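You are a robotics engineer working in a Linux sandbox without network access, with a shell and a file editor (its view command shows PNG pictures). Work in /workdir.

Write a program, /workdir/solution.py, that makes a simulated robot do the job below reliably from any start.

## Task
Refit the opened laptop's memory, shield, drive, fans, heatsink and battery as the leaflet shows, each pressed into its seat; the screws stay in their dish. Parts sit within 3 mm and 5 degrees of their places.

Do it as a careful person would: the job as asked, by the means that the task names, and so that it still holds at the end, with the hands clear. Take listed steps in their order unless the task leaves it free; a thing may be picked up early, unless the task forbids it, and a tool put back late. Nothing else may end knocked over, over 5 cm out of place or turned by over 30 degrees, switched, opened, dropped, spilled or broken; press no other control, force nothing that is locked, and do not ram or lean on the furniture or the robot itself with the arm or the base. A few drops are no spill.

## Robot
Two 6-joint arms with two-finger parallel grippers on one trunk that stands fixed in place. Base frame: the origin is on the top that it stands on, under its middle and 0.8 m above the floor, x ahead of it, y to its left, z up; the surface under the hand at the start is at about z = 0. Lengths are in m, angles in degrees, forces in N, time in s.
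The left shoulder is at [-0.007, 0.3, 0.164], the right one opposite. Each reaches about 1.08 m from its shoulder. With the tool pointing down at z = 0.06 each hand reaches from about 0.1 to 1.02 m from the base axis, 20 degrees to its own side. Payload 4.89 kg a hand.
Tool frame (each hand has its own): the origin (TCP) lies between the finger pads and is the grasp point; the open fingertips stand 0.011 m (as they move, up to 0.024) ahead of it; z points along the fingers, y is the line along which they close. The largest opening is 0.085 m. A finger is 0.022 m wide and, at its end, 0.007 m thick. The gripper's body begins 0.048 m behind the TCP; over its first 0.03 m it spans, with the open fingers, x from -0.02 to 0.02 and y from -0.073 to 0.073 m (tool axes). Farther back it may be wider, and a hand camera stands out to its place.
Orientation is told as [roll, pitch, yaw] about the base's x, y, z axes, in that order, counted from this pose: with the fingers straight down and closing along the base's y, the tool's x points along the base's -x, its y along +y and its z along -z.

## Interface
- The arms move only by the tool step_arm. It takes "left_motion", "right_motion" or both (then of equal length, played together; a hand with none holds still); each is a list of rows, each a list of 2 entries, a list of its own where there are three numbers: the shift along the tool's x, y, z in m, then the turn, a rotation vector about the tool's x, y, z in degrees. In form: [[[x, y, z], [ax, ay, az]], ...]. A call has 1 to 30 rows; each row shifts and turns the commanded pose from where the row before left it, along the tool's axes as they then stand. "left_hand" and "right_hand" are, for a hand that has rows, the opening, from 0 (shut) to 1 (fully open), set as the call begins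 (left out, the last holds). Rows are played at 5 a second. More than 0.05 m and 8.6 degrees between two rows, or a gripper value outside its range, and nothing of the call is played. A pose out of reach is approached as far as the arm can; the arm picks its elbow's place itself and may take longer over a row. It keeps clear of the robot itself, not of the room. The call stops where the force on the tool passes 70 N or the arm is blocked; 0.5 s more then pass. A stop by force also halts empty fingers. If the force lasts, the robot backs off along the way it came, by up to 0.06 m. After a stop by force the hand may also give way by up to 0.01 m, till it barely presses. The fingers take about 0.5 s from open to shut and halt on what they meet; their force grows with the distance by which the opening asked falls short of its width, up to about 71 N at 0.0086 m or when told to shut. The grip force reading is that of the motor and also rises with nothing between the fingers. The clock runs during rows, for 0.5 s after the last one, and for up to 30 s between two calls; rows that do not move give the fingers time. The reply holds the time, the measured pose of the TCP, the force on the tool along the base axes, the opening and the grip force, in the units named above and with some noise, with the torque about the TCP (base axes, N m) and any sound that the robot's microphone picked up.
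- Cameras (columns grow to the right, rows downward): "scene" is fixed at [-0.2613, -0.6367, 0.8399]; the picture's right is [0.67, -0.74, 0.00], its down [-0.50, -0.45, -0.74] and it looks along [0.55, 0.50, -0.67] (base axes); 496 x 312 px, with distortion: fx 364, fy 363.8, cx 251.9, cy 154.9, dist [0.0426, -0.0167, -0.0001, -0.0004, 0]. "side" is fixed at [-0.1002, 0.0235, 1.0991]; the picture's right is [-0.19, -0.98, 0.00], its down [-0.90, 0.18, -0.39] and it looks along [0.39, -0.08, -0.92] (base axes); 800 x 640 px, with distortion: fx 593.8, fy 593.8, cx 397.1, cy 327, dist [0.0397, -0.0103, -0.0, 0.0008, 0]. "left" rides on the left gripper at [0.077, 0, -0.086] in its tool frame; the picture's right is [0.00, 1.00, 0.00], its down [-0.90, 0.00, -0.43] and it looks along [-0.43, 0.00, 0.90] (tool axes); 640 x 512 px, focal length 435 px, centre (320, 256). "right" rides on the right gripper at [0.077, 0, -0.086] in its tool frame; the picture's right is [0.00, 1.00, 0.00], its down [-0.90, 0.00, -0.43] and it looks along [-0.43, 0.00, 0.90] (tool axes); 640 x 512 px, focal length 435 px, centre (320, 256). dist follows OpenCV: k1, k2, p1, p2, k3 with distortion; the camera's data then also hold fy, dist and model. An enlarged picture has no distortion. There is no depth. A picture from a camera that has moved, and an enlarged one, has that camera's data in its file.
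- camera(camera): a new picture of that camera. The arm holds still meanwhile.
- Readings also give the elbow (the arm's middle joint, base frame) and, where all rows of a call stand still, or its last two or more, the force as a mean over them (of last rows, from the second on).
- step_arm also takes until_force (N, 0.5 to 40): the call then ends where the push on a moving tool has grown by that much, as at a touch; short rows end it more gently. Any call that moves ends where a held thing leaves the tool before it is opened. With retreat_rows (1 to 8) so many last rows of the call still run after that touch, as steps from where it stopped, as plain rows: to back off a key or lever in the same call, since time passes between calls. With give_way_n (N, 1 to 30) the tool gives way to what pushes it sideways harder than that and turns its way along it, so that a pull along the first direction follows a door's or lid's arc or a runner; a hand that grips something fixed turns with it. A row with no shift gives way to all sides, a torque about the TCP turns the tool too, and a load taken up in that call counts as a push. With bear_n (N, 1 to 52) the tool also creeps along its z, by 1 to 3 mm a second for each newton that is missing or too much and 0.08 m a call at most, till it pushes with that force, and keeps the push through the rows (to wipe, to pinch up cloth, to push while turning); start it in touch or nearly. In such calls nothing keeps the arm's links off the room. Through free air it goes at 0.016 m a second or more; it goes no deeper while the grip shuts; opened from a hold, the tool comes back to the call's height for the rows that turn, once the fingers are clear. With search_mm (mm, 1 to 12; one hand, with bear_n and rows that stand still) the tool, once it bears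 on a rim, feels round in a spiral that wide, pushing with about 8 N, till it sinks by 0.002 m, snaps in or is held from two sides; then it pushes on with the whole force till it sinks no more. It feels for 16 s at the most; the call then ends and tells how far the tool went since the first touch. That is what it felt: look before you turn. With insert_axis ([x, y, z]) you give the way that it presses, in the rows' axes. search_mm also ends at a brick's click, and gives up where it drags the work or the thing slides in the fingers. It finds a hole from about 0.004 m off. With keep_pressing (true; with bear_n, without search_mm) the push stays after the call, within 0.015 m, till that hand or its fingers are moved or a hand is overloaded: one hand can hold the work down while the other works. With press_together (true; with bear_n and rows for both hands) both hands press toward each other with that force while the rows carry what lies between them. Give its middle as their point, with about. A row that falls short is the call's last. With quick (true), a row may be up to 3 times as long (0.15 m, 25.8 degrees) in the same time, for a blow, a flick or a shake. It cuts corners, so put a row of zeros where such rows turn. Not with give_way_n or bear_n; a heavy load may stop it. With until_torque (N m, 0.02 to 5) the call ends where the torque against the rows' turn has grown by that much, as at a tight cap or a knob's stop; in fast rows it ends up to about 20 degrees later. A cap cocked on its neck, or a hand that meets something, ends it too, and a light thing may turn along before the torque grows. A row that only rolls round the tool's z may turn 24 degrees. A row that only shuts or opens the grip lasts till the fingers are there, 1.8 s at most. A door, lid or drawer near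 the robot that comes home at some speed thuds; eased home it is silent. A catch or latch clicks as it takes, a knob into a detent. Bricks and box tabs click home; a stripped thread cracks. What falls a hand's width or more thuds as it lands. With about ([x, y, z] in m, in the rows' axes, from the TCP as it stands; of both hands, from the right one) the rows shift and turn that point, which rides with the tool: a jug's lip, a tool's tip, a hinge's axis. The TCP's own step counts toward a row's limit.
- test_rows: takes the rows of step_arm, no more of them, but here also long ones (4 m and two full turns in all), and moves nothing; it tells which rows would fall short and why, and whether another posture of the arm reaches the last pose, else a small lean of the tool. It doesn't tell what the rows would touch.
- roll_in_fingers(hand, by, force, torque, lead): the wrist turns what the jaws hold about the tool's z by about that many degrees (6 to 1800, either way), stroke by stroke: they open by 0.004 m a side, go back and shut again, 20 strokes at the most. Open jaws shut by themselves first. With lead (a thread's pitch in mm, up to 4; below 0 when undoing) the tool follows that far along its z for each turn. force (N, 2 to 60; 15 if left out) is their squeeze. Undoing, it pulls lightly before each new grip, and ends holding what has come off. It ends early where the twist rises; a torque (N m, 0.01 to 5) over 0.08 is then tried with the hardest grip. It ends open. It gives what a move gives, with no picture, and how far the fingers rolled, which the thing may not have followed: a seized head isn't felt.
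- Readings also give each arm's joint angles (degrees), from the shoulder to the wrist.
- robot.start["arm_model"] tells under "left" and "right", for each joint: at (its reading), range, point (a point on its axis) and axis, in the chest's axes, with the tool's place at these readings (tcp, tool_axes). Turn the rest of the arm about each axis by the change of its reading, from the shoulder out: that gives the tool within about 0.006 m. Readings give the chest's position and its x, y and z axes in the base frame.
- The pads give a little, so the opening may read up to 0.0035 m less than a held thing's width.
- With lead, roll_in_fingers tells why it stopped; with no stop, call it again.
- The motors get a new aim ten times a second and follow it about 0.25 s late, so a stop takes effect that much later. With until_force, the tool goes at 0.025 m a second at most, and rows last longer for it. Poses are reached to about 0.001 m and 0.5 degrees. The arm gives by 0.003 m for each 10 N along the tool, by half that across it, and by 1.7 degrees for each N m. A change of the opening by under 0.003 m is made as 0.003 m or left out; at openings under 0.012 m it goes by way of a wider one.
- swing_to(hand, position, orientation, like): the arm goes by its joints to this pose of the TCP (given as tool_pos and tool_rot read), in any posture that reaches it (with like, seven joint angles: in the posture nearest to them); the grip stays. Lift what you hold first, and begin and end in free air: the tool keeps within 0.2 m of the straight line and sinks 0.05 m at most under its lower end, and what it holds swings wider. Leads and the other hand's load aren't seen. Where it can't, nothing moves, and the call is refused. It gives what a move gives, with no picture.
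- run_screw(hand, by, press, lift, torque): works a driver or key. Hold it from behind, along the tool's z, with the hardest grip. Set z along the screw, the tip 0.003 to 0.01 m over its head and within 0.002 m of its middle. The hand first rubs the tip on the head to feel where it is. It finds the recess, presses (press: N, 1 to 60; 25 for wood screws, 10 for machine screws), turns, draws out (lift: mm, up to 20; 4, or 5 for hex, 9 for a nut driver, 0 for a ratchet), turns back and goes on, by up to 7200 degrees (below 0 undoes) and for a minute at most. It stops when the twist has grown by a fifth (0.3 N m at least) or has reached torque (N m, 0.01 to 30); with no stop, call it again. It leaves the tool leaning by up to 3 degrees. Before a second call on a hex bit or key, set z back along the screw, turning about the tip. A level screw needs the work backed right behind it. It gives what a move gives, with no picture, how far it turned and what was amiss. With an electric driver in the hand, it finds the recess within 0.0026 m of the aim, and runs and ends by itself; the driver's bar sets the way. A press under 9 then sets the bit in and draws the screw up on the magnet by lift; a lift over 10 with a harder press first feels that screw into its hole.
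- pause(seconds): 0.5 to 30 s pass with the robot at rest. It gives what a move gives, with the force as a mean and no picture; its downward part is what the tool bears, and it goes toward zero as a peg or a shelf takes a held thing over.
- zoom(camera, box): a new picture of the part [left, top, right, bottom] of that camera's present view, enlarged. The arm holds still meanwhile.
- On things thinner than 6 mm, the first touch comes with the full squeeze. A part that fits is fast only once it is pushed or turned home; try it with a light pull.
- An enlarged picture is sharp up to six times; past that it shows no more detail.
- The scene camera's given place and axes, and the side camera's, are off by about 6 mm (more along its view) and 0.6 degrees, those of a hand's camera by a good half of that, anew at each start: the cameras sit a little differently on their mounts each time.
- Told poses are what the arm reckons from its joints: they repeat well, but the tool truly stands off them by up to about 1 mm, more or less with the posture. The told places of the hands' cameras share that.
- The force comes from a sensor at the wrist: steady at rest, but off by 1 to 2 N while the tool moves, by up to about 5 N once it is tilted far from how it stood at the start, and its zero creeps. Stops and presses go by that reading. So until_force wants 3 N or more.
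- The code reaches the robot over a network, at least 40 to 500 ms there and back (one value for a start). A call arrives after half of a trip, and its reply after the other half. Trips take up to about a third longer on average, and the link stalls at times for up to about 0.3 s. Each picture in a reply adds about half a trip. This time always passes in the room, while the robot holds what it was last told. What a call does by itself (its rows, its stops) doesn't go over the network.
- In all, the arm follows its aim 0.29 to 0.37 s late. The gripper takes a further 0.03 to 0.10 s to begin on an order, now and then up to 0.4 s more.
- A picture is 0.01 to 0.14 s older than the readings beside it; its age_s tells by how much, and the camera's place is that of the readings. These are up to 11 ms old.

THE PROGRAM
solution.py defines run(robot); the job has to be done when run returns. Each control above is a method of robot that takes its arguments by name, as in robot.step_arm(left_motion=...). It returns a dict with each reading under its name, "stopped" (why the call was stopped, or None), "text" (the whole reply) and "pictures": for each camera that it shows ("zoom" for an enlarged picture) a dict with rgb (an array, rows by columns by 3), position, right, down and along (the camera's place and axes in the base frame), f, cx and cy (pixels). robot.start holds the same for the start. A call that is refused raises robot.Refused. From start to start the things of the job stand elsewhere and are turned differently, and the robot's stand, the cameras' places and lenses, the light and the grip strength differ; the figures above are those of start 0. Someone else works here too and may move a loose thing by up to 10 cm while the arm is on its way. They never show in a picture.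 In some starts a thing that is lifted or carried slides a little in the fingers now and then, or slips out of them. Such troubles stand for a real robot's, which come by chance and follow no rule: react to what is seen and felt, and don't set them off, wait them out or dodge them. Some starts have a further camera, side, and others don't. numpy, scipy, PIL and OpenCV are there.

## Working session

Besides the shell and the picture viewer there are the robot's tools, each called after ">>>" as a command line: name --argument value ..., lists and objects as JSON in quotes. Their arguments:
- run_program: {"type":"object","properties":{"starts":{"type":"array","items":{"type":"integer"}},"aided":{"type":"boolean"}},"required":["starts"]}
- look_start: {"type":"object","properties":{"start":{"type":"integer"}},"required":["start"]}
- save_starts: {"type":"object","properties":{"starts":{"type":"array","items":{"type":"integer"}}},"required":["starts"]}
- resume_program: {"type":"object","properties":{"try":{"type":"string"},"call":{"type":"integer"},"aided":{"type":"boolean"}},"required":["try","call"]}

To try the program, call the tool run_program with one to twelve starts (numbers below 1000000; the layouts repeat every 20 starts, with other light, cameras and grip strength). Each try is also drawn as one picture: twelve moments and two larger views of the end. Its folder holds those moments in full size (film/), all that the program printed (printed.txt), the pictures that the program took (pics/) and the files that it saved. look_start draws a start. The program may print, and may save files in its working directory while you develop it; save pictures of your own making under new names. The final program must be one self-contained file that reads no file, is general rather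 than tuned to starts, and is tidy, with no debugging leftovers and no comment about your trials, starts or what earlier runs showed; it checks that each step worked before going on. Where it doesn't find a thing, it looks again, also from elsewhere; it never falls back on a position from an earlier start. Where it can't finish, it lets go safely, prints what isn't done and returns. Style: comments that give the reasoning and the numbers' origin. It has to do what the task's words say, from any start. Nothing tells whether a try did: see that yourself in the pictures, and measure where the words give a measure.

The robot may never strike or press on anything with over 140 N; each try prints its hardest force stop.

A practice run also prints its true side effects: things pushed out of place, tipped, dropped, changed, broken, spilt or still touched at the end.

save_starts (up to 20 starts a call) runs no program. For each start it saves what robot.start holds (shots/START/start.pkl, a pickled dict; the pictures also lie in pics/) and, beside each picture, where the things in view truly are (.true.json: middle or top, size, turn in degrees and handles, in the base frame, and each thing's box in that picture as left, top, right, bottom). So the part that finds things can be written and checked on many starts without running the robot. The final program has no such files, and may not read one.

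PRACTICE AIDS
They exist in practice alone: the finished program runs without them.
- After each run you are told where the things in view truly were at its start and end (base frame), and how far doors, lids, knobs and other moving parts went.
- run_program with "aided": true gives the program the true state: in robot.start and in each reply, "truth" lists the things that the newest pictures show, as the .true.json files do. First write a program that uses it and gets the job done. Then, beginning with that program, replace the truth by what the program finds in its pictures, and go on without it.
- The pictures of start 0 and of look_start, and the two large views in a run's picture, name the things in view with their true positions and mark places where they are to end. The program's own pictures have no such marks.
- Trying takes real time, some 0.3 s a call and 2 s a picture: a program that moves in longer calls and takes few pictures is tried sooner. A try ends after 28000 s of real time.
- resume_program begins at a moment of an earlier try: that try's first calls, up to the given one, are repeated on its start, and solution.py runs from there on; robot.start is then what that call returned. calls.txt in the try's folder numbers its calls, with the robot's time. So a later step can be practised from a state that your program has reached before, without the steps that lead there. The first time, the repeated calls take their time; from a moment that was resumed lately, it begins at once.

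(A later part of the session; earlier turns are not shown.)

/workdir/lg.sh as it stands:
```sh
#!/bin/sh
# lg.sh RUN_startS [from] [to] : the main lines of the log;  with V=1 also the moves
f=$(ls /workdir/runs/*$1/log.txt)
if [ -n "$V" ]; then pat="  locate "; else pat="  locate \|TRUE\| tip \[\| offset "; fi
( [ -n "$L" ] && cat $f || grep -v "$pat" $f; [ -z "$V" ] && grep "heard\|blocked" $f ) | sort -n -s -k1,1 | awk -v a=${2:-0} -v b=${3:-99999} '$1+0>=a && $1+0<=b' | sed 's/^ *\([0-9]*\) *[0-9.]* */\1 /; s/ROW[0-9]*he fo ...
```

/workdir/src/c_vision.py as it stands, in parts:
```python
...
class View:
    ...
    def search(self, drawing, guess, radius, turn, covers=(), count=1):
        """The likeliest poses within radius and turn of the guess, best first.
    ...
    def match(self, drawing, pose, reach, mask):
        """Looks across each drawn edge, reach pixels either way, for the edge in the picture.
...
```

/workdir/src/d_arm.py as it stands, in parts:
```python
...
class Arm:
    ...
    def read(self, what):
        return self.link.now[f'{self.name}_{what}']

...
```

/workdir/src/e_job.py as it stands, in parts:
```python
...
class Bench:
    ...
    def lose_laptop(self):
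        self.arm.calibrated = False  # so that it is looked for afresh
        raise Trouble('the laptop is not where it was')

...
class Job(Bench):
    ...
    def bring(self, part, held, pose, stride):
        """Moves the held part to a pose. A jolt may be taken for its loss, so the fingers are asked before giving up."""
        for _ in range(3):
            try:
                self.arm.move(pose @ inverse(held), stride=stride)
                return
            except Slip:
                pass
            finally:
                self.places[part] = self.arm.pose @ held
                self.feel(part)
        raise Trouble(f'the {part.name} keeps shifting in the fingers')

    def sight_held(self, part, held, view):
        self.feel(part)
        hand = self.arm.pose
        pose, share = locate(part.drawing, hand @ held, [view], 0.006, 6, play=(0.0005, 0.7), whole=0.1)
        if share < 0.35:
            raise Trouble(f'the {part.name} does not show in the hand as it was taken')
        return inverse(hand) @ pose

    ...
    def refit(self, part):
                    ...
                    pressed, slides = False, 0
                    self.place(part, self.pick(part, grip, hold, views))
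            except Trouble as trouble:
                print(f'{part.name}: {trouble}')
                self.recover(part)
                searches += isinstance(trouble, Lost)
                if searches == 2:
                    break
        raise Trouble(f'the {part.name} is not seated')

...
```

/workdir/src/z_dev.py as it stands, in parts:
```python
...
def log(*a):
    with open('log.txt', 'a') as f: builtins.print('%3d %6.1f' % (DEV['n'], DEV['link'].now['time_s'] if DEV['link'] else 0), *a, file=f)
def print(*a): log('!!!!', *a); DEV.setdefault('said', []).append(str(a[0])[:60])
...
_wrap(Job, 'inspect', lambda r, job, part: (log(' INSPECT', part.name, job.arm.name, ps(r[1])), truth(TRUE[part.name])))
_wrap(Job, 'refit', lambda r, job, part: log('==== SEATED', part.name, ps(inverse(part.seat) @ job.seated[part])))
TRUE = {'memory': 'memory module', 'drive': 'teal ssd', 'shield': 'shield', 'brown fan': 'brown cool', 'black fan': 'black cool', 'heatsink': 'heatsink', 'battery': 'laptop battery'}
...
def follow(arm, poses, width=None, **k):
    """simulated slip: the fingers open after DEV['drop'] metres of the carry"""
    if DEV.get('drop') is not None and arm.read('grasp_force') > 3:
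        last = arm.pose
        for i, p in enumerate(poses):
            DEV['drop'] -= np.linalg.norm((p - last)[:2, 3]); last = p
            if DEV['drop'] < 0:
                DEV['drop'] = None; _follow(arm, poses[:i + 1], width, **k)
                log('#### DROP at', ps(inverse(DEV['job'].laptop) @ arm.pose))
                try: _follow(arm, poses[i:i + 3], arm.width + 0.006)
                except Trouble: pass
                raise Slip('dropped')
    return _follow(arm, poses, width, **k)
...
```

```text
truly, at the start (base frame, m): memory module middle [0.282, 0.471, 0.016], turned -89.0 degrees; memory shield middle [0.217, 0.47, 0.013], turned -89.0 degrees; teal ssd middle [0.252, 0.376, 0.016], turned 1.0 degrees; brown cooling fan middle [0.235, 0.668, 0.018], turned -89.0 degrees; black cooling fan middle [0.24, 0.577, 0.018], turned -89.0 degrees; heatsink middle [0.388, 0.534, 0.016], turned -89.0 degrees; laptop battery middle [0.524, -0.08, 0.005], turned -90.0 degrees; touchpad connector latch middle [0.364, 0.074, 0.012], turned to -0.0 degrees (shut 0.0, open 90.0); keyboard connector latch middle [0.364, 0.036, 0.012], turned to -0.0 degrees (shut 0.0, open 90.0); touchpad ribbon cable middle [0.388, 0.074, 0.009], turned to -0.0 degrees (shut 0.0, open 50.0); keyboard ribbon cable middle [0.388, 0.036, 0.009], turned to -0.0 degrees (shut 0.0, open 50.0); backlight connector latch middle [0.365, 0.011, 0.012], turned to -0.0 degrees (shut 0.0, open 90.0); backlight ribbon cable middle [0.376, 0.011, 0.01], turned to -0.0 degrees (shut 0.0, open 50.0); sensor connector latch middle [0.365, 0.0, 0.012], turned to -0.0 degrees (shut 0.0, open 90.0); opened laptop middle [0.348, 0.05, 0.012], turned -90.0 degrees; sensor ribbon cable middle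 [0.377, 0.0, 0.01], turned to -0.0 degrees (shut 0.0, open 50.0)
truly, at the end (base frame, m): memory module middle [0.277, 0.081, 0.012], turned -89.0 degrees; memory shield middle [0.274, 0.081, 0.012], turned -90.0 degrees; teal ssd middle [0.239, 0.047, 0.012], turned -90.0 degrees; brown cooling fan middle [0.321, 0.167, 0.011], turned -89.0 degrees; black cooling fan middle [0.324, -0.058, 0.011], turned -89.0 degrees; heatsink middle [0.318, 0.049, 0.015], turned -88.0 degrees; laptop battery middle [0.409, 0.048, 0.013], turned -90.0 degrees; keyboard ribbon cable middle [0.388, 0.036, 0.009], turned to -0.0 degrees (shut 0.0, open 50.0); touchpad ribbon cable middle [0.388, 0.074, 0.009], turned to 0.0 degrees (shut 0.0, open 50.0); keyboard connector latch middle [0.365, 0.036, 0.012], turned to -0.0 degrees (shut 0.0, open 90.0); backlight ribbon cable middle [0.376, 0.011, 0.01], turned to -0.0 degrees (shut 0.0, open 50.0); touchpad connector latch middle [0.364, 0.074, 0.012], turned to -0.0 degrees (shut 0.0, open 90.0); backlight connector latch middle [0.365, 0.011, 0.012], turned to -0.0 degrees (shut 0.0, open 90.0); sensor ribbon cable middle [0.377, 0.0, 0.01], turned to -0.0 degrees (shut 0.0, open 50.0); laptop lid middle [0.349, 0.05, 0.003], turned to -0.0 degrees (shut 0.0, open 135.0); usb board ribbon cable middle [0.381, -0.03, 0.009], turned to -0.0 degrees (shut 0.0, open 50.0)
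truly, parts that move: touchpad connector latch turns from 0 (shut) to 90 (open) degrees: -0 at the start, -0 to -0 on the way, -0 at the end; keyboard connector latch turns from 0 (shut) to 90 (open) degrees: -0 at the start, -0 to -0 on the way, -0 at the end; touchpad ribbon cable turns from 0 (shut) to 50 (open) degrees: -0 at the start, -0 to -0 on the way, 0 at the end; keyboard ribbon cable turns from 0 (shut) to 50 (open) degrees: -0 at the start, -0 to -0 on the way, -0 at the end; backlight connector latch turns from 0 (shut) to 90 (open) degrees: -0 at the start, -0 to -0 on the way, -0 at the end; backlight ribbon cable turns from 0 (shut) to 50 (open) degrees: -0 at the start, -0 to -0 on the way, -0 at the end; sensor connector latch turns from 0 (shut) to 90 (open) degrees: -0 at the start, -0 to -0 on the way, -0 at the end; sensor ribbon cable turns from 0 (shut) to 50 (open) degrees: -0 at the start, -0 to -0 on the way, -0 at the end
real 3770 s; 40 troubles; ssssspss 6 seated

start 18: the program ran to its end; ended at 1869 s after 986 calls; force stops 1, the hardest at 102 N; side effects: none; picture: runs/089_start18/film.png
truly, at the start (base frame, m): memory module middle [0.227, 0.735, 0.016], turned -92.0 degrees; memory shield middle [0.162, 0.738, 0.013], turned -92.0 degrees; teal ssd middle [0.191, 0.642, 0.016], turned -2.0 degrees; brown cooling fan middle [0.19, 0.934, 0.018], turned -92.0 degrees; black cooling fan middle [0.191, 0.843, 0.018], turned -92.0 degrees; heatsink middle [0.336, 0.792, 0.016], turned -92.0 degrees; laptop battery middle [0.474, 0.17, 0.005], turned -90.0 degrees; red antenna lead middle [0.363, 0.097, 0.045], turned to 150.0 degrees (shut 0.0, open 150.0); tweezers leg middle [0.313, 0.057,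 0.004], turned to -0.0 degrees (shut 0.0, open 3.0); steel tweezers middle [0.323, 0.063, 0.005], turned -90.0 degrees; nylon spudger middle [0.38, -0.035, 0.003], turned 87.0 degrees; left fan wheel middle [0.202, 0.936, 0.018], turned to 0.0 degrees (shut 0.0, open 360.0); laptop parts rest middle [0.259, 0.789, 0.008], turned -92.0 degrees; right fan wheel middle [0.198, 0.836, 0.018], turned to -0.0 degrees (shut 0.0, open 360.0); usb board ribbon cable middle [0.331, 0.22, 0.009], turned to -0.0 degrees (shut 0.0, open 50.0); usb board connector latch middle [0.314, 0.221, 0.012], turned to -0.0 degrees (shut 0.0, open 90.0)
truly, at the end (base frame, m): memory module middle [0.227, 0.331, 0.012], turned -90.0 degrees; memory shield middle [0.224, 0.331, 0.012], turned -89.0 degrees; teal ssd middle [0.189, 0.296, 0.012], turned -90.0 degrees; brown cooling fan middle [0.271, 0.417, 0.011], turned -90.0 degrees; black cooling fan middle [0.274, 0.192, 0.011], turned -90.0 degrees; heatsink middle [0.262, 0.3, 0.012], turned -90.0 degrees; laptop battery middle [0.359, 0.298, 0.013], turned -90.0 degrees; keyboard ribbon cable middle [0.338, 0.286, 0.009], turned to -0.0 degrees (shut 0.0, open 50.0); touchpad ribbon cable middle [0.338, 0.323, 0.009], turned to 0.0 degrees (shut 0.0, open 50.0); keyboard connector latch middle [0.315, 0.286, 0.012], turned to -0.0 degrees (shut 0.0, open 90.0); backlight ribbon cable middle [0.326, 0.261, 0.01], turned to -0.0 degrees (shut 0.0, open 50.0); touchpad connector latch middle [0.314, 0.324, 0.012], turned to -0.0 degrees (shut 0.0, open 90.0); backlight connector latch middle [0.315, 0.261, 0.012], turned to -0.0 degrees (shut 0.0, open 90.0); sensor ribbon cable middle [0.327, 0.25, 0.01], turned to -0.0 degrees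 (shut 0.0, open 50.0); laptop lid middle [0.299, 0.3, 0.003], turned to -0.0 degrees (shut 0.0, open 135.0); opened laptop middle [0.298, 0.3, 0.012], turned -90.0 degrees
truly, parts that move: red antenna lead turns from 0 (shut) to 150 (open) degrees: 150 at the start, 150 to 150 on the way, 150 at the end; tweezers leg turns from 0 (shut) to 3 (open) degrees: -0 at the start, -0 to -0 on the way, -0 at the end; left fan wheel turns from 0 (shut) to 360 (open) degrees: 0 at the start, -0.3 to 0.2 on the way, 0.2 at the end; right fan wheel turns from 0 (shut) to 360 (open) degrees: -0 at the start, -0.9 to -0 on the way, -0.2 at the end; usb board ribbon cable turns from 0 (shut) to 50 (open) degrees: -0 at the start, -0 to -0 on the way, 0 at the end; usb board connector latch turns from 0 (shut) to 90 (open) degrees: -0 at the start, -0 to -0 on the way, -0 at the end; test button slides from 0 (shut) to 2 (open) mm: -0 at the start, -0 to -0 on the way, -0 at the end; spray pump head slides from 0 (shut) to 6 (open) mm: -0 at the start, -0 to -0 on the way, -0 at the end
real 3603 s; 23 troubles; sssssss 7 seated

start 9: the program ran to its end; ended at 1544 s after 827 calls; force stops 1, the hardest at 108 N; side effects: none; picture: runs/089_start9/film.png
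truly, at the start (base frame, m): memory module middle [0.235, 0.12, 0.016], turned -90.0 degrees; memory shield middle [0.17, 0.12, 0.013], turned -90.0 degrees; teal ssd middle [0.203, 0.025, 0.016], turned 0.0 degrees; brown cooling fan middle [0.191, 0.317, 0.018], turned -90.0 degrees; black cooling fan middle [0.195, 0.227, 0.018], turned -90.0 degrees; heatsink middle [0.342, 0.181, 0.016], turned -90.0 degrees; laptop battery middle [0.474, -0.43, 0.005], turned -90.0 degrees; bit magnetiser middle [0.435, -0.021, 0.01], turned -90.0 degrees; laptop leaflet middle [0.581, -0.048, 0.133], turned -92.0 degrees; red screwdriver middle [0.33, -0.062, 0.007], turned 98.0 degrees; touchpad ribbon cable middle [0.338, -0.276, 0.009], turned to -0.0 degrees (shut 0.0, open 50.0); touchpad connector latch middle [0.314, -0.276, 0.012], turned to -0.0 degrees (shut 0.0, open 90.0); audio board ribbon cable middle [0.325, -0.217, 0.01], turned to -0.0 degrees (shut 0.0, open 50.0); audio board connector latch middle [0.314, -0.218, 0.012], turned to -0.0 degrees (shut 0.0, open 90.0); keyboard ribbon cable middle [0.338, -0.314, 0.009], turned to -0.0 degrees (shut 0.0, open 50.0); keyboard connector latch middle [0.314, -0.314, 0.012], turned to -0.0 degrees (shut 0.0, open 90.0)
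truly, at the end (base frame, m): memory module middle [0.227, -0.269, 0.012], turned -89.0 degrees; memory shield middle [0.224, -0.269, 0.012], turned -90.0 degrees; teal ssd middle [0.189, -0.303, 0.012], turned -90.0 degrees; brown cooling fan middle [0.271, -0.182, 0.011], turned -90.0 degrees; black cooling fan middle [0.274, -0.408, 0.011], turned -90.0 degrees; heatsink middle [0.262, -0.3, 0.012], turned -90.0 degrees; laptop battery middle [0.359, -0.302, 0.013], turned -90.0 degrees; keyboard ribbon cable middle [0.338, -0.314, 0.009], turned to -0.0 degrees (shut 0.0, open 50.0); touchpad ribbon cable middle [0.338, -0.276, 0.009], turned to 0.0 degrees (shut 0.0, open 50.0); keyboard connector latch middle [0.315, -0.314, 0.012], turned to -0.0 degrees (shut 0.0, open 90.0); backlight ribbon cable middle [0.326, -0.339, 0.01], turned to -0.0 degrees (shut 0.0, open 50.0); touchpad connector latch middle [0.314, -0.276, 0.012], turned to -0.0 degrees (shut 0.0, open 90.0); backlight connector latch middle [0.315, -0.339, 0.012], turned to -0.0 degrees (shut 0.0, open 90.0); sensor ribbon cable middle [0.327, -0.35, 0.01], turned to -0.0 degrees (shut 0.0, open 50.0); sensor connector latch middle [0.315, -0.35, 0.012], turned to -0.0 degrees (shut 0.0, open 90.0); laptop lid middle [0.299, -0.3, 0.003], turned to -0.0 degrees (shut 0.0, open 135.0)
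truly, parts that move: touchpad ribbon cable turns from 0 (shut) to 50 (open) degrees: -0 at the start, -0 to -0 on the way, 0 at the end; touchpad connector latch turns from 0 (shut) to 90 (open) degrees: -0 at the start, -0 to -0 on the way, -0 at the end; audio board ribbon cable turns from 0 (shut) to 50 (open) degrees: -0 at the start, -0 to -0 on the way, -0 at the end; audio board connector latch turns from 0 (shut) to 90 (open) degrees: -0 at the start, -0 to -0 on the way, -0 at the end; keyboard ribbon cable turns from 0 (shut) to 50 (open) degrees: -0 at the start, -0 to -0 on the way, -0 at the end; keyboard connector latch turns from 0 (shut) to 90 (open) degrees: -0 at the start, -0 to -0 on the way, -0 at the end; backlight connector latch turns from 0 (shut) to 90 (open) degrees: -0 at the start, -0 to -0 on the way, -0 at the end; backlight ribbon cable turns from 0 (shut) to 50 (open) degrees: -0 at the start, -0 to -0 on the way, -0 at the end
real 3384 s; 14 troubles; ssssspsss 7 seated
```

```bash
cd /workdir; for s in 2 6 12; do echo "== $s"; ls runs/089_start$s; tail -5 runs/089_start$s/printed.txt; tail -4 runs/089_start$s/calls.txt; tail -5 runs/089_start$s/log.txt | cut -c1-200; done
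cat > ev.py <<'EOF'
# ev.py RUN : per part, where it was dropped and what it took
import sys,glob,re
for d in sorted(glob.glob('/workdir/runs/%03d_start*'%int(sys.argv[1])),key=lambda d:int(d.split('start')[1])):
    try: L=open(d+'/log.txt').read().split('\n')
    except FileNotFoundError: print(d,'no log'); continue
    out=[];cur=[];n0=0
    for l in L:
        m=re.match(r'\s*(\d+)\s+[\d.]+ (.*)',l)
        if not m: continue
        n,t=int(m[1]),m[2]
        if t.startswith('>> pick'):
            g=re.search(r'grip (\d) at \((\S+) (\S+) (\S+) \| (\S+) (\S+)',t); cur.append('g%s'%g[1]+('(%.0f,%.0f,%.0f t%.0f)'%(*map(float,g.groups()[1:4]),(float(g[5])**2+float(g[6])**2)**.5) if 'DROP' in cur[-3:] else ''))
        elif t.startswith('#### DROP'): cur.append('DROP')
        elif t.startswith('>> slide'): cur.append('s')
        elif t.startswith('>> nudge'): cur.append('N')
        elif t.startswith('PRESSED'): cur.append('p')
        elif t.startswith('==== SEATED') or t.endswith('is not seated'):
            name=re.search('memory|drive|shield|brown|black|heatsink|battery',t)[0]
            s=' '.join(cur).replace('g0 DROP !between ','D ').replace(' !','!').replace('p p','pp').replace('p p','pp').replace('p p','pp')
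            out.append('  %s %s [%d-%d] %s'%(name,'ok' if 'SEATED' in t else 'FAIL',n0,n,s[:int(sys.argv[2]) if sys.argv[2:] else 230])); cur=[]; n0=n
        elif t.startswith('!!!!'):
            cur.append('!'+next((k for k in('between','room','nowhere','laptop is not','was taken','where it was','short','arrive','reaches','under','shifting') if k in t),t[-30:]).replace('laptop is not','laptop').replace('where it was','moved').replace('was taken','held'))
    print(d[-11:]); print('\n'.join(out)); 
    if cur: print('  ...',' '.join(cur)[:200])
EOF
python3 ev.py 89
```

```text
== 2
calls.txt
film
film.png
log.txt
pics
printed.txt
solution.py
509 1017.0 s step_arm
510 1017.0 s camera
511 1020.5 s step_arm
512 1020.6 s camera
496  983.2   spot memory 482 None
496  983.2   spot memory 480 None
506 1007.4   spot memory 506 None
508 1012.8   spot memory 508 None
510 1017.0   spot memory 510 (241.39 604.47 15.41 | 2.01 0.04 5.94)
== 6
calls.txt
film
film.png
log.txt
pics
printed.txt
solution.py
710 1332.7 s step_arm
711 1334.6 s step_arm
712 1336.4 s step_arm
713 1336.7 s camera
703 1317.4 >> pick heatsink grip 0 at (-36.46 325.84 21.22 | -0.17 0.26 0.50)
706 1323.3   locate HEATSINK [701, 703, 706] (261.32 26.86 21.72 | -0.29 0.52 0.74) 0.71 moved (-0.10 0.03 0.17 | -0.07 0.10 -0.04)
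707 1326.7     left {'until_force': 3.5} tip [218.55 -60.49  25.67] [0.6, 0.2, 91.4] F [0.1, 0.7, 1.7] w 0.0228 0.0 
709 1330.9     left {'until_force': 3.5} tip [218.06 -59.28  18.07] [0.1, 0.2, 91.4] F [0.3, 0.5, 1.1] w 0.0228 0.2 
710 1332.7     left {'left_hand': 0.118} tip [218.02 -59.29  17.94] [0.2, 0.2, 91.4] F [-0.1, 0.4, 1.2] w 0.0161 34.0 
== 12
calls.txt
film
film.png
log.txt
pics
printed.txt
solution.py
808 1537.9 s camera
809 1542.3 s step_arm
810 1543.5 s step_arm
811 1543.7 s camera
805 1532.2 >> place battery
808 1537.7   locate BATTERY [808] (424.24 47.81 67.42 | 0.28 -0.31 -0.17) 0.45 moved (0.51 0.12 0.02 | 0.04 0.01 -0.26)
808 1537.7   locate LAPTOP [808] (350.39 50.98 -0.14 | 0.01 -0.22 0.06) 0.59 moved (-0.28 -0.20 -0.23 | 0.01 -0.01 0.12)
808 1537.7  offset battery (1.31 -0.12 52.58 | 0.26 -0.09 -0.22) held (-2.87 0.47 -15.37 | 11.93 12.48 88.81) True
809 1542.3     left {'until_force': 3.5} tip [423.62  44.35  31.09] [0.6, -15.4, -89.7] F [-0.6, -0.1, -1.1] w 0.0621 35.7 
/089_start0
  memory ok [0-102] D g0(-75,284,11 t16)!room g1 p
  drive ok [102-213] D g0(-109,306,7 t1)!room g1!room g2 p
  shield ok [213-325] g0!between g1 DROP!between g0(-108,281,12 t11)!room g1 p
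  brown ok [325-417] g0!between g0 p
  black ok [417-508] D g0(-34,44,18 t2) p
  heatsink ok [508-694] D g0(-38,368,18 t1) g0(-39,-1,18 t1) ppp
  battery ok [694-1077] D g0(112,-139,22 t1)!between ppppppppppppppppppppp s p
/089_start1
  memory ok [0-104] D g0(-75,263,8 t1)!room g1 p
  drive ok [104-225] g0!room g1!room g2 DROP!between g0(-112,283,6 t1)!room g1 p
  shield ok [225-323] D g0(-83,89,16 t2)!room g1 p
  brown ok [323-409] D g0(-23,157,19 t8) p
  black ok [409-494] D g0(-89,460,20 t1) p
  heatsink ok [494-701] D g0(-23,478,18 t2) ppp g0 ppp
  battery FAIL [701-938] D!nowhere!nowhere
/089_start2

  ... g0 DROP !between g0(-72,297,11 t19) !room g2 !room N s !short g0 !room g2 !room N s g0 !room g2 !room N s g0 !room g2 !room N s g0 !room
/089_start3
  memory FAIL [0-388] D g0(-69,248,2 t3)!room g1!moved g2!room g3!room g4!room N s g0!room g1!moved g2!room g3!moved g4!room N s g0!room g1!moved g2!moved g3!between g4!moved N s g0!room g1!moved g2!moved g3!moved g4!moved N s g0!room g1!moved g2!room 
  drive ok [388-479] D g0(-110,155,18 t10)!room g1 p
  shield ok [479-594] D g0(-126,372,19 t0)!between g0!between g1 p
  brown ok [594-677] D g0(-80,530,26 t0) p
  black ok [677-778] D g0(-83,390,17 t11)!between g0 p
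  heatsink ok [778-998] D g0(-38,445,19 t1) ppp g0 pppp
  battery ok [998-1100] D g0(152,-134,14 t16) p
/089_start4
  memory ok [0-104] D g0(-74,400,17 t0)!room g1 p
  drive ok [104-221] D g0(-111,305,7 t1)!room g1!room g2 s p
  shield ok [221-323] D g0(-84,127,15 t3)!room g1 s s
  brown ok [323-412] D g0(-78,523,26 t0) p
  black ok [412-496] D g0(-34,22,19 t2) p
  heatsink ok [496-629] D g0(-40,132,18 t1) ppppp
  battery ok [629-708] D g0(146,-134,15 t19) p
/089_start5
  memory ok [0-123] D g0(-75,69,12 t6)!moved g1!room g2 p
  drive ok [123-269] D g0(-104,206,3 t1)!room g1!room g2!room g3!room g4 p
  shield ok [269-398] g0!between g1 DROP!between g0(-88,127,15 t3)!room g1!between g2!room g3 p
  brown ok [398-525] D g0(-32,199,15 t18)!room g1!room g2!room g3 p
  black ok [525-682] D g0(-61,273,10 t7)!room g1!room g2!room g3!room g4!room g5 p
  heatsink ok [682-873] D g0(12,479,19 t1) ppp g0!room ppp
  battery FAIL [873-1128] g0!between g1 DROP!between!nowhere!nowhere
/089_start6
  memory ok [0-108] D g0(-72,342,16 t3)!between g1 p
  drive ok [108-207] D g0(-106,202,2 t1)!room g1!room g2 p
  shield ok [207-283] D g0(-94,163,19 t5) p
  brown ok [283-596] D g0(-52,353,16 t10)!room g1!room g2!room g3!room g4!room g5!between N s g0!room g1!room g2!room g3!room g4!room g5!between N s g0!room g1!room g2 p
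  black ok [596-674] D g0(-50,154,21 t0) p
  ... g0 DROP !between g0(-36,326,21 t0)
/089_start7
  memory ok [0-112] D g0(-74,382,13 t12)!room g1 p
  drive ok [112-223] D g0(-110,208,2 t1)!room g1 p s p
  shield ok [223-299] D g0(-104,283,12 t11) p
  brown ok [299-441] D g0(-72,483,21 t16)!room g1!room g2!room g3!room g4 p
  black ok [441-536] D g0(-40,64,19 t0)!between g1 p
  heatsink ok [536-1883] D g0(-38,247,21 t0) ppppppppppppppp g0 ppppppppppppppppppppp g0 ppppppppppppppp g0 pppppppp g0!room g1!room g2!room g3 g0 ppppppppppppppp g0 pppppp
  battery ok [1883-1988] D g0(107,-139,22 t1) p
/089_start9
  memory ok [0-116] D g0(-74,86,11 t6)!room g1!room g2 p
  drive ok [116-219] D g0(-111,139,17 t8)!room g1 g0!room p
  shield ok [219-292] D g0(-115,298,15 t13) p
  brown ok [292-375] D g0(-83,541,26 t0) p
  black ok [375-455] D g0(-63,261,9 t5) p
  heatsink ok [455-675] D g0(-42,421,19 t1) ppp g0 ppp
  battery ok [675-827] D g0(155,-129,14 t16)!room g1!room g2!room g3 s p
089_start12
  memory ok [0-169] D g0(-73,248,2 t2)!room g1!between g0!room g1 p
  drive ok [169-269] D g0(-111,39,16 t6)!room g1!room g2 p
  shield ok [269-377] D g0(-113,305,14 t14)!room g1 p
  brown ok [377-483] D g0(-92,552,26 t0)!between g1 p
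  black ok [483-556] D g0(-20,-75,18 t1) p
  heatsink ok [556-724] D g0(-36,314,20 t0) ppp g0!between pppp
  ... g0 DROP !between g0(140,-141,16 t13) !between g1 !moved g2 !between g3
089_start14
  memory ok [0-105] D g0(-73,244,2 t1)!room g1 p
  drive ok [105-202] D g0(-109,68,18 t4)!room g1 p
  shield ok [202-293] D g0(-84,88,16 t2)!room g1 s
  brown ok [293-364] D g0(-89,553,26 t0) p
  black ok [364-428] D g0(-21,-97,16 t4) p
  heatsink FAIL [428-761] D g0(-30,424,19 t1) g0(-38,-1,19 t0)!moved g1!moved g2!room g3!moved g4!moved g5!moved N s g0!moved g1!moved g2!moved g3!moved g4!moved g5!moved N s g0!moved g1!moved g2!moved g3!moved g4!moved g5!moved N s g0!moved g1!moved g2!mo
  battery ok [761-969] g0!moved g1 DROP!between g0(192,-151,6 t3)!between g0!room g1!room g2!room g3 p
089_start18
  memory ok [0-200] D g0(-74,224,2 t0)!room g2!room g3!short N s g0!room g2 p
  drive ok [200-354] D g0(-79,205,2 t1)!room g1!room g2!room g3!room g4 p
  shield ok [354-477] D g0(-68,148,17 t5) p
  brown ok [477-563] D g0(-52,368,20 t0) p
  black ok [563-703] D g0(-78,360,17 t12)!room g1!room g2!room g3!room g4 p
  heatsink ok [703-802] D g0(-42,492,18 t1) ppp
  battery ok [802-986] g0!moved g1 DROP!between g0(173,-138,11 t11)!room g1!room g2!room g3 s s p
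```

```bash
cd /workdir && (dmesg 2>/dev/null | tail -3; cat /sys/fs/cgroup/memory.events /sys/fs/cgroup/memory.max /sys/fs/cgroup/memory.peak 2>/dev/null); df -h /workdir | tail -1; for s in 9 18; do grep -n "force on the tool [pr]\|passe\|blocked" runs/089_start$s/log.txt | head -3 | cut -c1-220; done; grep -h "^ *[0-9]* *[0-9.]* .*stopped" runs/089_start*/log.txt | sed 's/.*stopped/stopped/; s/[0-9]\+/N/g' | sort | uniq -c | sort -rn | head; echo; V=1 ./lg.sh 089_start1 104 135; V=1 ./lg.sh 089_start0 220 236;  V=1 ./lg.sh 089_start0 335 360
```

```text
/dev/vda        252G  6.4G   75G   8% /
496:647 1174.8     right {'give_way_n': 2, 'bear_n': 20} tip [ 279.82 -137.54   14.93] [-0.1, 0.2, 0.2] F [0.4, -1.2, 3.2] w 0.0 52.9 ['heard: pop', 'stopped in row 4 (righ the force on the tool passed it']
530:793 1508.7     left {'give_way_n': 2, 'bear_n': 52} tip [263.44 304.31  15.57] [0.5, 3.5, -0.2] F [0.2, 1.5, 2.7] w 0.0 39.5 ['heard: snap', 'stopped in row 8 (leftthe force on the tool passed its']
    149 stopped in row N (leftthe force on the tool changed by']
     91 stopped in row N (righ the force on the tool changed b']
     81 stopped in row N (lef the force on the tool changed b']
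     40 stopped in row N (rig: the force on the tool changed ']
     10 stopped in row N (leftthe held thing left the tool; th']
      3 stopped in row N (righ the held thing left the tool; t']
      1 stopped in row N (righ the force on the tool passed it']
      1 stopped in row N (rig: the held thing left the tool; ']
      1 stopped in row N (leftthe force on the tool passed its']
      1 stopped in row N (lef the held thing left the tool; t']

104 INSPECT memory left (0.01 -0.09 0.33 | 0.61 -0.56 0.25)
104 TRUE memory module [0.227, -0.269, 0.012] -90.0 0 [0.011, 0.013]
104 ==== SEATED memory (0.01 -0.09 0.33 | 0.61 -0.56 0.25)
104 spot drive 16 (201.17 24.84 16.55 | -0.02 0.56 89.81)
108 INSPECT drive left (15.95 315.05 -1.87 | 30.57 -30.22 85.83)
108 TRUE teal ssd [0.204, 0.013, 0.012] 0.0 39 [0.004, 0.02]
108 >> pick drive grip 0 at (-96.25 310.80 10.93 | 30.64 -30.18 86.03)
112 left dn tip [203.11 13.2 19.1 ] [1.2, -39.1, 88.9] F [0.4, 0.3, -1.1] w 0.0853 0.0 
117 left dn tip [203.77 13.86 12.65] [0.7, -39.5, 89.2] F [0.8, 0.4, 0.3] w 0.0853 0.2 ['touch']
117 !!!! drive: the fingers find no room beside the drive
118 left {'left_hand': 1.0} tip [203.75 13.86 12.75] [0.8, -39.5, 89.2] F [0.5, 0.2, 0.1] w 0.0853 0.0 
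124 INSPECT drive left (15.78 314.76 -1.30 | 30.53 -29.85 85.82)
124 TRUE teal ssd [0.204, 0.012, 0.012] 0.0 39 [0.004, 0.019]
124 >> pick drive grip 1 at (-96.42 310.51 11.50 | 30.59 -29.81 86.01)
128 left dn tip [206.47 12.23 19.24] [39.7, -11.4, -10.4] F [0.9, 0.1, 1.2] w 0.0284 0.0 
130 left dn tip [206.56 11.79 18.95] [40.0, -12.0, -10.4] F [0.8, -0.2, 2.2] w 0.0284 0.1 ['touch']
130 !!!! drive: the fingers find no room beside the drive
131 left {'left_hand': 0.369} tip [206.49 12.05 19.53] [40.0, -12.0, -10.4] F [0.4, 0.2, 2.2] w 0.0313 0.1 
221 left dn tip [169.08 120.3 21.75] [0.0, 0.1, 0.0] F [-0.2, -0.1, -0.1] w 0.0812 0.1 
226 left dn tip [169.18 119.7 10.65] [0.0, 0.1, 0.0] F [-0.2, 0.3, -0.2] w 0.0812 0.1 
228 left {'left_hand': 0.838} tip [169.07 119.9 11.17] [0.0, 0.1, -0.5] F [-0.2, 0.0, -0.7] w 0.0743 15.3 
229 left {} tip [168.97 119.9 18.58] [0.0, 0.1, -0.5] F [-0.3, 0.0, -1.1] w 0.0713 0.1 ['stopped in row 5 (leftthe held thing left the tool; th']
230 !!!! shield: the shield is not between the fingers
231 left {'left_hand': 0.874} tip [168.57 120.3 48.17] [0.0, 0.1, -0.5] F [-0.4, 0.1, -0.9] w 0.074 0.0 
236 INSPECT shield left (-52.87 389.28 0.55 | -0.06 0.02 -0.49)
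236 TRUE memory shield [0.17, 0.12, 0.013] -90.0 0 [0.011, 0.015]
236 >> pick shield grip 1 at (-127.77 419.18 14.95 | -0.06 0.02 -0.49)
339 calibrated True right (-2.31 4.75 -2.07 | -0.20 0.04 0.04) laptop (298.90 -299.09 -0.01 | 0.00 0.00 0.19)
343 INSPECT brown fan right (-69.94 500.51 6.50 | -0.28 0.19 -0.94)
343 TRUE brown cooling fan [0.191, 0.317, 0.018] -90.0 0 [0.015, 0.021]
343 >> pick brown fan grip 0 at (-94.00 618.55 20.50 | -0.29 0.19 -0.04)
347 right dn tip [196.35 316.8 26.77] [-0.4, 0.2, 1.5] F [-0.4, 0.4, 1.2] w 0.076 0.1 
349 right dn tip [196.25 316.55 17.47] [0.2, 0.2, 1.5] F [0.2, 0.5, 1.0] w 0.076 0.0 
351 right {'right_hand': 0.782} tip [196.34 316.88 17.1 ] [0.3, 0.2, 1.5] F [-0.3, 0.9, 0.7] w 0.0688 19.1 
354 >> place brown fan
356 right {} tip [234.94 64.15 47.64] [0.5, 0.2, 1.5] F [-0.4, 1.0, 0.4] w 0.0655 0.1 ['stopped in row 14 (rig: the held thing left the tool; ']
356 !!!! brown fan: the brown fan is not between the fingers
357 right {'right_hand': 0.806} tip [235.04 63.91 48.38] [0.4, 0.2, 1.5] F [-0.6, 1.0, 0.5] w 0.0684 0.1 
```

```bash
cd /workdir && for r in 083 089; do for d in runs/${r}_start*; do echo -n "${d:5} "; for p in memory drive shield; do awk "/>> pick $p/{f=1} f&&/_hand/{print; exit}" $d/log.txt | sed 's/.*tip \[ *[-0-9.]* *[-0-9.]* *\([0-9.]*\) *\] \[[-0-9.]*, \([-0-9.]*\).* w \([0-9.]*\) \([0-9.]*\).*/z\1 l\2 w\3 g\4 |/' | tr '\n' ' '; done; echo; done; done; V=1 ./lg.sh 089_start5 275 292; grep -h "left the tool" runs/089_start*/log.txt -H | cut -c6-150
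```

```text
083_start20 z11.63 l0.2 w0.0672 g19.0 | z12.95 l0.1 w0.0797 g19.5 | z10.51 l0.2 w0.0744 g19.2 | 
083_start21 z13.03 l0.2 w0.0672 g13.6 | z13.11 l0.2 w0.0796 g13.5 | z11.51 l0.1 w0.0744 g15.6 | 
083_start22 z16.37 l18.2 w0.0672 g16.6 | z18.52 l29.8 w0.0797 g16.6 | z14.75 l20.0 w0.0743 g16.3 | 
083_start23 z13.03 l-0.2 w0.0672 g16.5 | z13.55 l0.0 w0.0797 g15.9 | z11.14 l-0.3 w0.0742 g15.5 | 
083_start25 z13.43 l-0.2 w0.0672 g16.2 | z12.97 l-0.2 w0.0795 g15.5 | z11.91 l0.0 w0.0744 g15.6 | 
083_start26 z12.73 l0.0 w0.0672 g16.2 | z12.57 l0.2 w0.0795 g16.8 | z11.3 l-0.1 w0.0741 g15.9 | 
083_start27 z11.66 l0.0 w0.0673 g16.2 | z13.41 l-0.2 w0.0796 g17.1 | z12.04 l0.1 w0.0745 g17.4 | 
083_start28 z12.16 l-0.1 w0.0673 g16.0 | z13.27 l0.1 w0.0795 g16.7 | z12.04 l0.0 w0.0742 g15.8 | 
083_start30 z11.63 l0.0 w0.0672 g18.4 | z13.51 l0.0 w0.0796 g19.1 | z11.54 l0.2 w0.0745 g18.1 | 
083_start32 z14.12 l8.0 w0.0673 g17.8 | z12.53 l-0.1 w0.0794 g18.2 | z15.8 l24.0 w0.0745 g15.5 | 
083_start33 z12.66 l0.1 w0.0673 g18.4 | z13.07 l0.1 w0.0795 g19.3 | z11.24 l0.1 w0.0745 g18.5 | 
083_start38 z15.96 l18.1 w0.0672 g17.8 | z16.93 l30.2 w0.0796 g18.5 | z15.6 l17.8 w0.0744 g18.9 | 
089_start0 z12.2 l-0.4 w0.0671 g14.2 | z12.31 l0.0 w0.0796 g13.0 | z11.17 l0.1 w0.0743 g15.3 | 
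089_start1 z12.83 l0.3 w0.0672 g13.4 | z12.75 l-39.5 w0.0853 g0.0 | z11.24 l0.4 w0.0745 g15.1 | 
089_start12 z13.99 l8.1 w0.0672 g17.6 | z12.67 l0.2 w0.0795 g17.7 | z16.08 l24.1 w0.0744 g17.7 | 
089_start14 z13.89 l8.0 w0.0672 g15.6 | z13.23 l0.1 w0.0794 g16.1 | z15.59 l23.9 w0.0745 g16.6 | 
089_start18 z14.99 l18.1 w0.0673 g18.1 | z17.59 l30.1 w0.0795 g18.8 | z14.94 l20.2 w0.0745 g18.5 | 
089_start2 z14.73 l17.8 w0.0672 g16.9 | 
089_start3 z12.06 l0.0 w0.0673 g16.4 | z12.87 l0.2 w0.0795 g16.6 | z10.74 l0.1 w0.0742 g16.8 | 
089_start4 z12.83 l-0.1 w0.0672 g19.2 | z14.01 l-0.1 w0.0796 g19.5 | z10.77 l-0.1 w0.0743 g18.0 | 
089_start5 z11.73 l0.2 w0.0672 g16.6 | z12.41 l-0.1 w0.0796 g16.4 | z10.33 l0.1 w0.0739 g16.3 | 
089_start6 z12.13 l-0.1 w0.0672 g17.2 | z12.61 l0.1 w0.0796 g18.0 | z10.97 l0.1 w0.0743 g17.9 | 
089_start7 z12.33 l0.3 w0.0672 g17.9 | z12.41 l0.1 w0.0796 g18.1 | z11.41 l-0.2 w0.0744 g18.2 | 
089_start9 z12.73 l0.0 w0.0672 g17.7 | z13.17 l0.1 w0.0795 g16.6 | z11.51 l0.1 w0.0744 g17.6 | 
277 left dn tip [170.46 119.26 22.49] [-0.2, 0.2, -0.1] F [0.2, 0.0, 0.7] w 0.0813 0.0 
279 left dn tip [170.68 118.66 10.19] [-0.2, 0.1, -0.1] F [0.4, -0.1, 0.2] w 0.0813 0.0 
281 left {'left_hand': 0.838} tip [170.67 118.75 10.33] [-0.2, 0.1, -0.1] F [0.1, 0.0, 0.2] w 0.0739 16.3 
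282 left {} tip [170.47 119.15 17.97] [-0.2, 0.1, -0.1] F [-0.1, 0.0, -0.3] w 0.0716 0.0 ['stopped in row 5 (leftthe held thing left the tool; th']
283 !!!! shield: the shield is not between the fingers
284 left {'left_hand': 0.878} tip [170.77 118.95 47.34] [-0.2, 0.1, -0.1] F [-0.1, 0.2, -0.2] w 0.0748 0.0 
289 INSPECT shield left (-54.08 388.72 1.44 | -0.11 -1.27 -0.19)
289 TRUE memory shield [0.169, 0.119, 0.013] -90.0 0 [0.011, 0.015]
289 >> pick shield grip 1 at (-128.98 418.62 15.84 | -0.11 -1.27 -0.19)
089_start0/log.txt:229  430.9     left {} tip [168.97 119.9   18.58] [0.0, 0.1, -0.5] F [-0.3, 0.0, -1.1] w 0.0713 0.1 ['stopped in row 5 (leftth
089_start0/log.txt:356  685.2     right {} tip [234.94  64.15  47.64] [0.5, 0.2, 1.5] F [-0.4, 1.0, 0.4] w 0.0655 0.1 ['stopped in row 14 (rig: t
089_start0/log.txt:784 1543.3     right {} tip [ 372.02 -303.21   23.37] [1.5, -0.9, -89.8] F [-1.2, 0.1, -0.4] w 0.0563 0.0 ['stopped in row 3 (
089_start12/log.txt: 73  140.0     left {} tip [276.76 196.89  53.18] [-0.7, -16.1, 90.3] F [-0.8, 0.0, -1.0] w 0.0275 0.0 ['stopped in row 6 (le
089_start12/log.txt:425  799.3     left {} tip [252.3  598.1   47.97] [0.0, 0.0, 2.6] F [-0.9, -0.7, 0.5] w 0.0656 0.1 ['stopped in row 3 (leftth
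089_start12/log.txt:673 1253.4     left {} tip [268.47 -36.66  49.41] [-0.4, -0.1, 90.1] F [0.1, 0.3, 0.5] w 0.0099 0.1 ['stopped in row 4 (leftt
089_start14/log.txt:310  580.2     left {} tip [253.26 590.01  46.53] [0.7, 0.1, 2.1] F [0.0, 0.6, 0.3] w 0.0665 0.1 ['stopped in row 5 (leftthe 
089_start14/log.txt:861 1803.0     right {} tip [448.7  -98.96  63.11] [-0.3, 0.0, -111.0] F [0.2, -0.7, 0.4] w 0.057 0.1 ['stopped in row 6 (rig
089_start3/log.txt:520 1166.7     left {} tip [191.21 -60.85  47.16] [0.2, -1.1, -1.4] F [0.2, -0.2, -0.2] w 0.0703 0.1 ['stopped in row 8 (leftt
089_start3/log.txt:540 1206.2     left {} tip [184.75 -31.07  10.29] [3.3, 0.7, -2.6] F [0.2, 0.3, -0.8] w 0.0703 0.0 ['stopped in row 5 (leftthe
089_start3/log.txt:729 1602.7     left {} tip [ 236.81 -115.8    48.37] [0.0, 0.3, -2.8] F [0.3, -0.2, 0.3] w 0.0663 0.1 ['stopped in row 11 (lef
089_start5/log.txt:282  498.7     left {} tip [170.47 119.15  17.97] [-0.2, 0.1, -0.1] F [-0.1, 0.0, -0.3] w 0.0716 0.0 ['stopped in row 5 (leftt
089_start5/log.txt:335  596.7     left {'left_hand': 0.459} tip [ 212.27 -169.95   17.02] [2.8, -15.5, 89.3] F [-0.5, 0.6, -0.7] w 0.0389 0.1 ['s
089_start5/log.txt:902 1752.1     right {} tip [ 487.09 -431.3    60.25] [-2.4, -0.3, -89.8] F [1.1, 0.3, -0.5] w 0.0571 0.1 ['stopped in row 6 (
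089_start7/log.txt:488  849.1     left {} tip [ 254.18 -233.04   46.86] [0.2, 0.4, -0.1] F [-0.4, 0.2, -1.1] w 0.068 0.1 ['stopped in row 4 (left
```

```bash
cd /workdir && V=1 ./lg.sh 089_start9 632 660 | cut -c1-150; echo; V=1 ./lg.sh 089_start18 783 800 | cut -c1-150; echo; grep -h "passed" runs/083_start38/log.txt | cut -c1-200
```

```text
636 right dn tip [ 268.86 -462.59 28.16] [-0.2, 8.0, 0.1] F [1.3, -1.3, -0.3] w 0.0 50.6 
637 right dn tip [ 268.66 -463.19 18.66] [-0.2, 8.0, 0.1] F [1.0, -1.1, 0.8] w 0.0 50.8 ['stopped in row 14 (rig: the force on the tool changed ']
638 right {'give_way_n': 2, 'bear_n': 20} tip [ 268.73 -463.19 18.14] [-0.2, 7.6, 0.1] F [-1.3, -2.3, 21.3] w 0.0 53.3 
639 right {'give_way_n': 2, 'bear_n': 10} tip [ 268.71 -463.19 18.23] [-0.2, 7.4, 0.1] F [-0.1, 0.0, 12.5] w 0.0 53.1 
640 right {'give_way_n': 2, 'bear_n': 2} tip [ 267.23 -462.49 17.64] [-0.2, 7.6, 0.1] F [1.5, -0.9, -0.2] w 0.0 50.6 
641 PRESSED heatsink -161 proud 2.96 loose 1 right 7.6 t:17.13 20:16.68 10:16.81 2:16.18 
645 right dn tip [ 279.42 -137.24 23.73] [-0.1, 0.2, 0.2] F [1.3, -1.4, -0.5] w 0.0 51.1 
646 right dn tip [ 279.52 -137.24 17.73] [-0.1, 0.2, 0.2] F [1.4, -1.3, 0.0] w 0.0 52.8 ['stopped in row 10 (rig: the force on the tool changed ']
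647 right {'give_way_n': 2, 'bear_n': 20} tip [ 279.82 -137.54 14.93] [-0.1, 0.2, 0.2] F [0.4, -1.2, 3.2] w 0.0 52.9 ['heard: pop', 'stopped in row 4 
648 right {'give_way_n': 2, 'bear_n': 10} tip [ 279.8 -137.5 14.23] [0.0, 0.0, 0.2] F [1.8, -0.6, 11.1] w 0.0 53.0 ['heard: snap']
649 right {'give_way_n': 2, 'bear_n': 2} tip [ 279.6 -137.84 15.73] [-0.1, 0.0, 0.2] F [1.6, -1.0, 1.8] w 0.0 53.0 
650 PRESSED heatsink 165 proud 3.44 loose 1 right 0.0 t:17.69 20:14.89['pop'] 10:14.23['snap'] 2:15.73 
654 right dn tip [ 263.26 -296.89 26.1 ] [-0.2, 4.4, 0.2] F [1.2, -0.9, -0.8] w 0.0 49.9 
657 right dn tip [ 263.75 -296.26 16.58] [0.1, 3.7, 0.2] F [2.0, -1.7, 0.7] w 0.0 52.3 ['stopped in row 13 (rig: the force on the tool changed ']
658 right {'give_way_n': 2, 'bear_n': 10} tip [ 264.04 -296.06 16.17] [0.1, 3.5, 0.2] F [0.6, -2.6, 9.5] w 0.0 52.8 
659 right {'give_way_n': 2, 'bear_n': 25} tip [ 263.75 -296.26 14.96] [0.1, 3.0, 0.2] F [3.0, -1.8, 23.7] w 0.0 52.2 ['heard: snap']
660 right {'give_way_n': 2, 'bear_n': 10} tip [ 263.71 -296.32 14.95] [0.2, 2.6, 0.2] F [0.9, -2.9, 12.5] w 0.0 53.3 

783 left {'give_way_n': 2, 'bear_n': 2} tip [268.46 462.82 18.06] [-0.7, 8.0, -0.3] F [-0.1, -0.2, 1.6] w 0.0 40.2 
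784 PRESSED heatsink 165 proud 3.90 loose 1 left 8.0 t:18.34 20:15.56 10:15.75 2:16.53 
788 left dn tip [263.55 304.4 21.46] [0.2, 6.1, -0.3] F [0.8, -0.2, 0.7] w 0.0 37.6 
790 left dn tip [263.65 304.2 19.66] [0.2, 6.1, -0.3] F [-0.5, 0.1, 1.7] w 0.0 37.5 ['touch']
791 left {'give_way_n': 2, 'bear_n': 10} tip [263.74 304.26 19.36] [0.1, 5.9, -0.4] F [-1.3, -1.6, 10.0] w 0.0 39.7 
792 left {'give_way_n': 2, 'bear_n': 25} tip [264.01 304.41 18.72] [0.0, 5.0, -0.3] F [-1.3, 0.6, 25.9] w 0.0 39.5 
793 left {'give_way_n': 2, 'bear_n': 52} tip [263.44 304.31 15.57] [0.5, 3.5, -0.2] F [0.2, 1.5, 2.7] w 0.0 39.5 ['heard: snap', 'stopped in row 8 (le
794 left {'give_way_n': 2, 'bear_n': 25} tip [263.09 303.97 15.26] [0.4, 2.9, -0.3] F [-2.1, 0.5, 25.8] w 0.0 39.8 
795 left {'give_way_n': 2, 'bear_n': 10} tip [263.11 303.97 15.35] [0.4, 2.6, -0.2] F [0.6, 1.8, 10.0] w 0.0 39.6 
796 left {'give_way_n': 2, 'bear_n': 2} tip [261.95 304.33 15.36] [0.3, 3.0, -0.3] F [0.0, -0.3, 2.1] w 0.0 40.5 
797 PRESSED heatsink 5 proud 4.39 loose 0 left 3.0 t:18.50 10:18.22 25:17.76 52:14.90['snap'] 25:14.70 10:14.85 2:14.79 

416  806.4     left {'until_force': 3.5} tip [212.89 657.15  13.74] [0.3, -1.3, 87.8] F [-0.3, 0.5, -1.4] w 0.0161 51.5 ['stopped in row 10 (lef the force on the tool passed it']
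438  844.1     left {'until_force': 3.5} tip [212.88 654.87  14.44] [0.1, -1.1, 87.6] F [-0.4, -0.6, 3.4] w 0.0161 44.5 ['stopped in row 10 (lef the force on the tool passed it']
```

```bash
cd /workdir && ./lg.sh 089_start7 590 1080 | grep -v "spot\|heard" | cut -c1-135 | head -48
```

```text
606 INSPECT heatsink left (-0.18 -0.67 1.99 | 0.62 0.29 -0.09)
622 PRESSED heatsink -161 proud 1.36 loose 1 right 9.9 t:15.28 20:14.14 10:14.23 2:15.49 
631 PRESSED heatsink 165 proud 3.69 loose 2 right -0.1 t:17.93 20:15.53['pop'] 10:15.65 2:16.21 
641 PRESSED brown fan 0 proud 0.16 loose 1 right -0.1 t:14.03['snap'] 
653 PRESSED heatsink 5 proud 2.35 loose 1 right 1.4 t:16.35 10:16.00 25:15.37 52:15.28 25:15.37 10:15.72 2:16.37 
663 PRESSED brown fan 0 proud 0.04 loose 1 right -0.2 t:13.91 10:13.81 2:14.11 
683 PRESSED black fan 0 proud -0.92 loose 1 left 0.0 t:12.73 10:12.71 2:12.71 
691 PRESSED memory 0 proud 0.36 loose 1 left 0.0 t:13.23 10:12.91 2:13.13 
699 PRESSED drive 0 proud -0.62 loose 1 left 0.0 t:12.13 10:11.81 2:12.13 
707 PRESSED shield 0 proud -1.25 loose 1 left 0.0 t:13.03 10:12.71 2:12.93 
719 PRESSED heatsink 5 proud 1.43 loose 1 left 1.1 t:15.43 10:14.83 25:14.61 52:14.35 25:14.53 10:14.66 2:15.32 
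731 PRESSED brown fan 0 proud -0.58 loose 1 left 0.1 t:13.29 10:13.19 25:13.11 10:13.21 2:13.21 
741 PRESSED black fan 0 proud -0.82 loose 1 left 0.1 t:12.83 10:12.81 25:12.71 10:12.81 2:12.83 
751 PRESSED memory 0 proud 0.44 loose 1 left -0.1 t:13.31 10:13.03 25:12.77 10:12.99 2:13.21 
765 PRESSED drive 0 proud -0.54 loose 1 left 0.1 t:12.21 10:11.93 25:11.63 10:11.93 2:12.13 
776 PRESSED shield 0 proud -0.97 loose 1 left 0.1 t:13.31 10:13.03 25:12.79 10:13.01 2:12.91 
781 INSPECT heatsink left (-0.22 -0.77 1.51 | 0.49 -0.12 -0.26)
781 >> pick heatsink grip 0 at (-38.11 -2.17 15.61 | 0.49 -0.12 0.04)
793 >> place heatsink
812 INSPECT heatsink left (-0.38 -0.21 4.93 | -0.09 0.02 0.43)
828 PRESSED heatsink -161 proud 6.77 loose 1 right 7.7 t:20.62 20:18.78 10:19.31 2:20.67 
838 PRESSED heatsink 165 proud 1.79 loose 2 right 0.5 t:16.01['pop'] 20:15.13 10:15.21 2:15.91 
845 PRESSED brown fan 0 proud 0.07 loose 1 right -0.2 t:13.91['snap'] 
857 PRESSED heatsink 5 proud 3.76 loose 1 right 1.4 t:17.72 10:17.45 25:17.30 52:17.21 25:17.48 10:17.80 2:17.97 
865 PRESSED brown fan 0 proud -0.01 loose 1 right -0.1 t:13.83 10:13.83 2:13.83 
882 PRESSED black fan 0 proud -0.57 loose 1 left 0.1 t:13.01 10:13.03 2:13.03 
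891 PRESSED memory 0 proud 0.39 loose 1 left 0.0 t:13.21 10:12.93 2:13.13 
900 PRESSED drive 0 proud -0.36 loose 1 left 0.0 t:12.33 10:12.03 2:12.23 
909 PRESSED shield 0 proud -1.00 loose 1 left 0.0 t:13.23 10:12.91 2:13.03 
924 PRESSED heatsink 5 proud 3.37 loose 2 left 2.6 t:17.33 10:17.03 25:16.28 52:15.78['pop'] 25:16.01 10:16.29 2:16.45 
930 PRESSED brown fan 0 proud -0.71 loose 1 left 0.0 t:13.13['snap'] 
940 PRESSED black fan 0 proud -0.89 loose 1 left 0.3 t:12.69 10:12.73 25:12.63 10:12.73 2:12.71 
954 PRESSED memory 0 proud 0.45 loose 1 left -0.1 t:13.27 10:12.97 25:12.79 10:12.99 2:13.21 
966 PRESSED drive 0 proud -0.48 loose 1 left -0.1 t:12.21 10:11.91 25:11.69 10:11.97 2:12.09 
980 PRESSED shield 0 proud -1.02 loose 1 left -0.1 t:13.21 10:12.91 25:12.69 10:12.89 2:13.11 
996 PRESSED heatsink 5 proud 3.22 loose 1 left 2.7 t:17.17 10:16.97 25:16.55 52:15.61 25:15.75 10:16.27 2:16.84 
1012 PRESSED brown fan 0 proud -0.65 loose 1 left 0.4 t:13.19 10:13.11 25:13.01 52:12.91 25:12.99 10:13.09 2:13.17 
1024 PRESSED black fan 0 proud -0.79 loose 1 left 0.3 t:12.79 10:12.83 25:12.67 52:12.61 25:12.73 10:12.79 2:12.77 
1040 PRESSED memory 0 proud 0.35 loose 1 left 0.6 t:13.17 10:12.89 25:12.73 52:12.62 25:12.79 10:12.95 2:13.33 
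1056 PRESSED drive 0 proud -0.48 loose 1 left 0.5 t:12.21 10:11.91 25:11.73 52:11.47 25:11.55 10:11.83 2:12.05 
1069 PRESSED shield 0 proud -1.02 loose 1 left 0.2 t:13.21 10:12.89 25:12.69 52:12.40 25:12.61 10:12.93 2:12.99 
1074 INSPECT heatsink left (-1.45 -0.30 3.44 | -0.54 0.96 0.56)
1074 >> pick heatsink grip 0 at (-39.34 -1.71 17.54 | -0.54 0.96 0.86)
```

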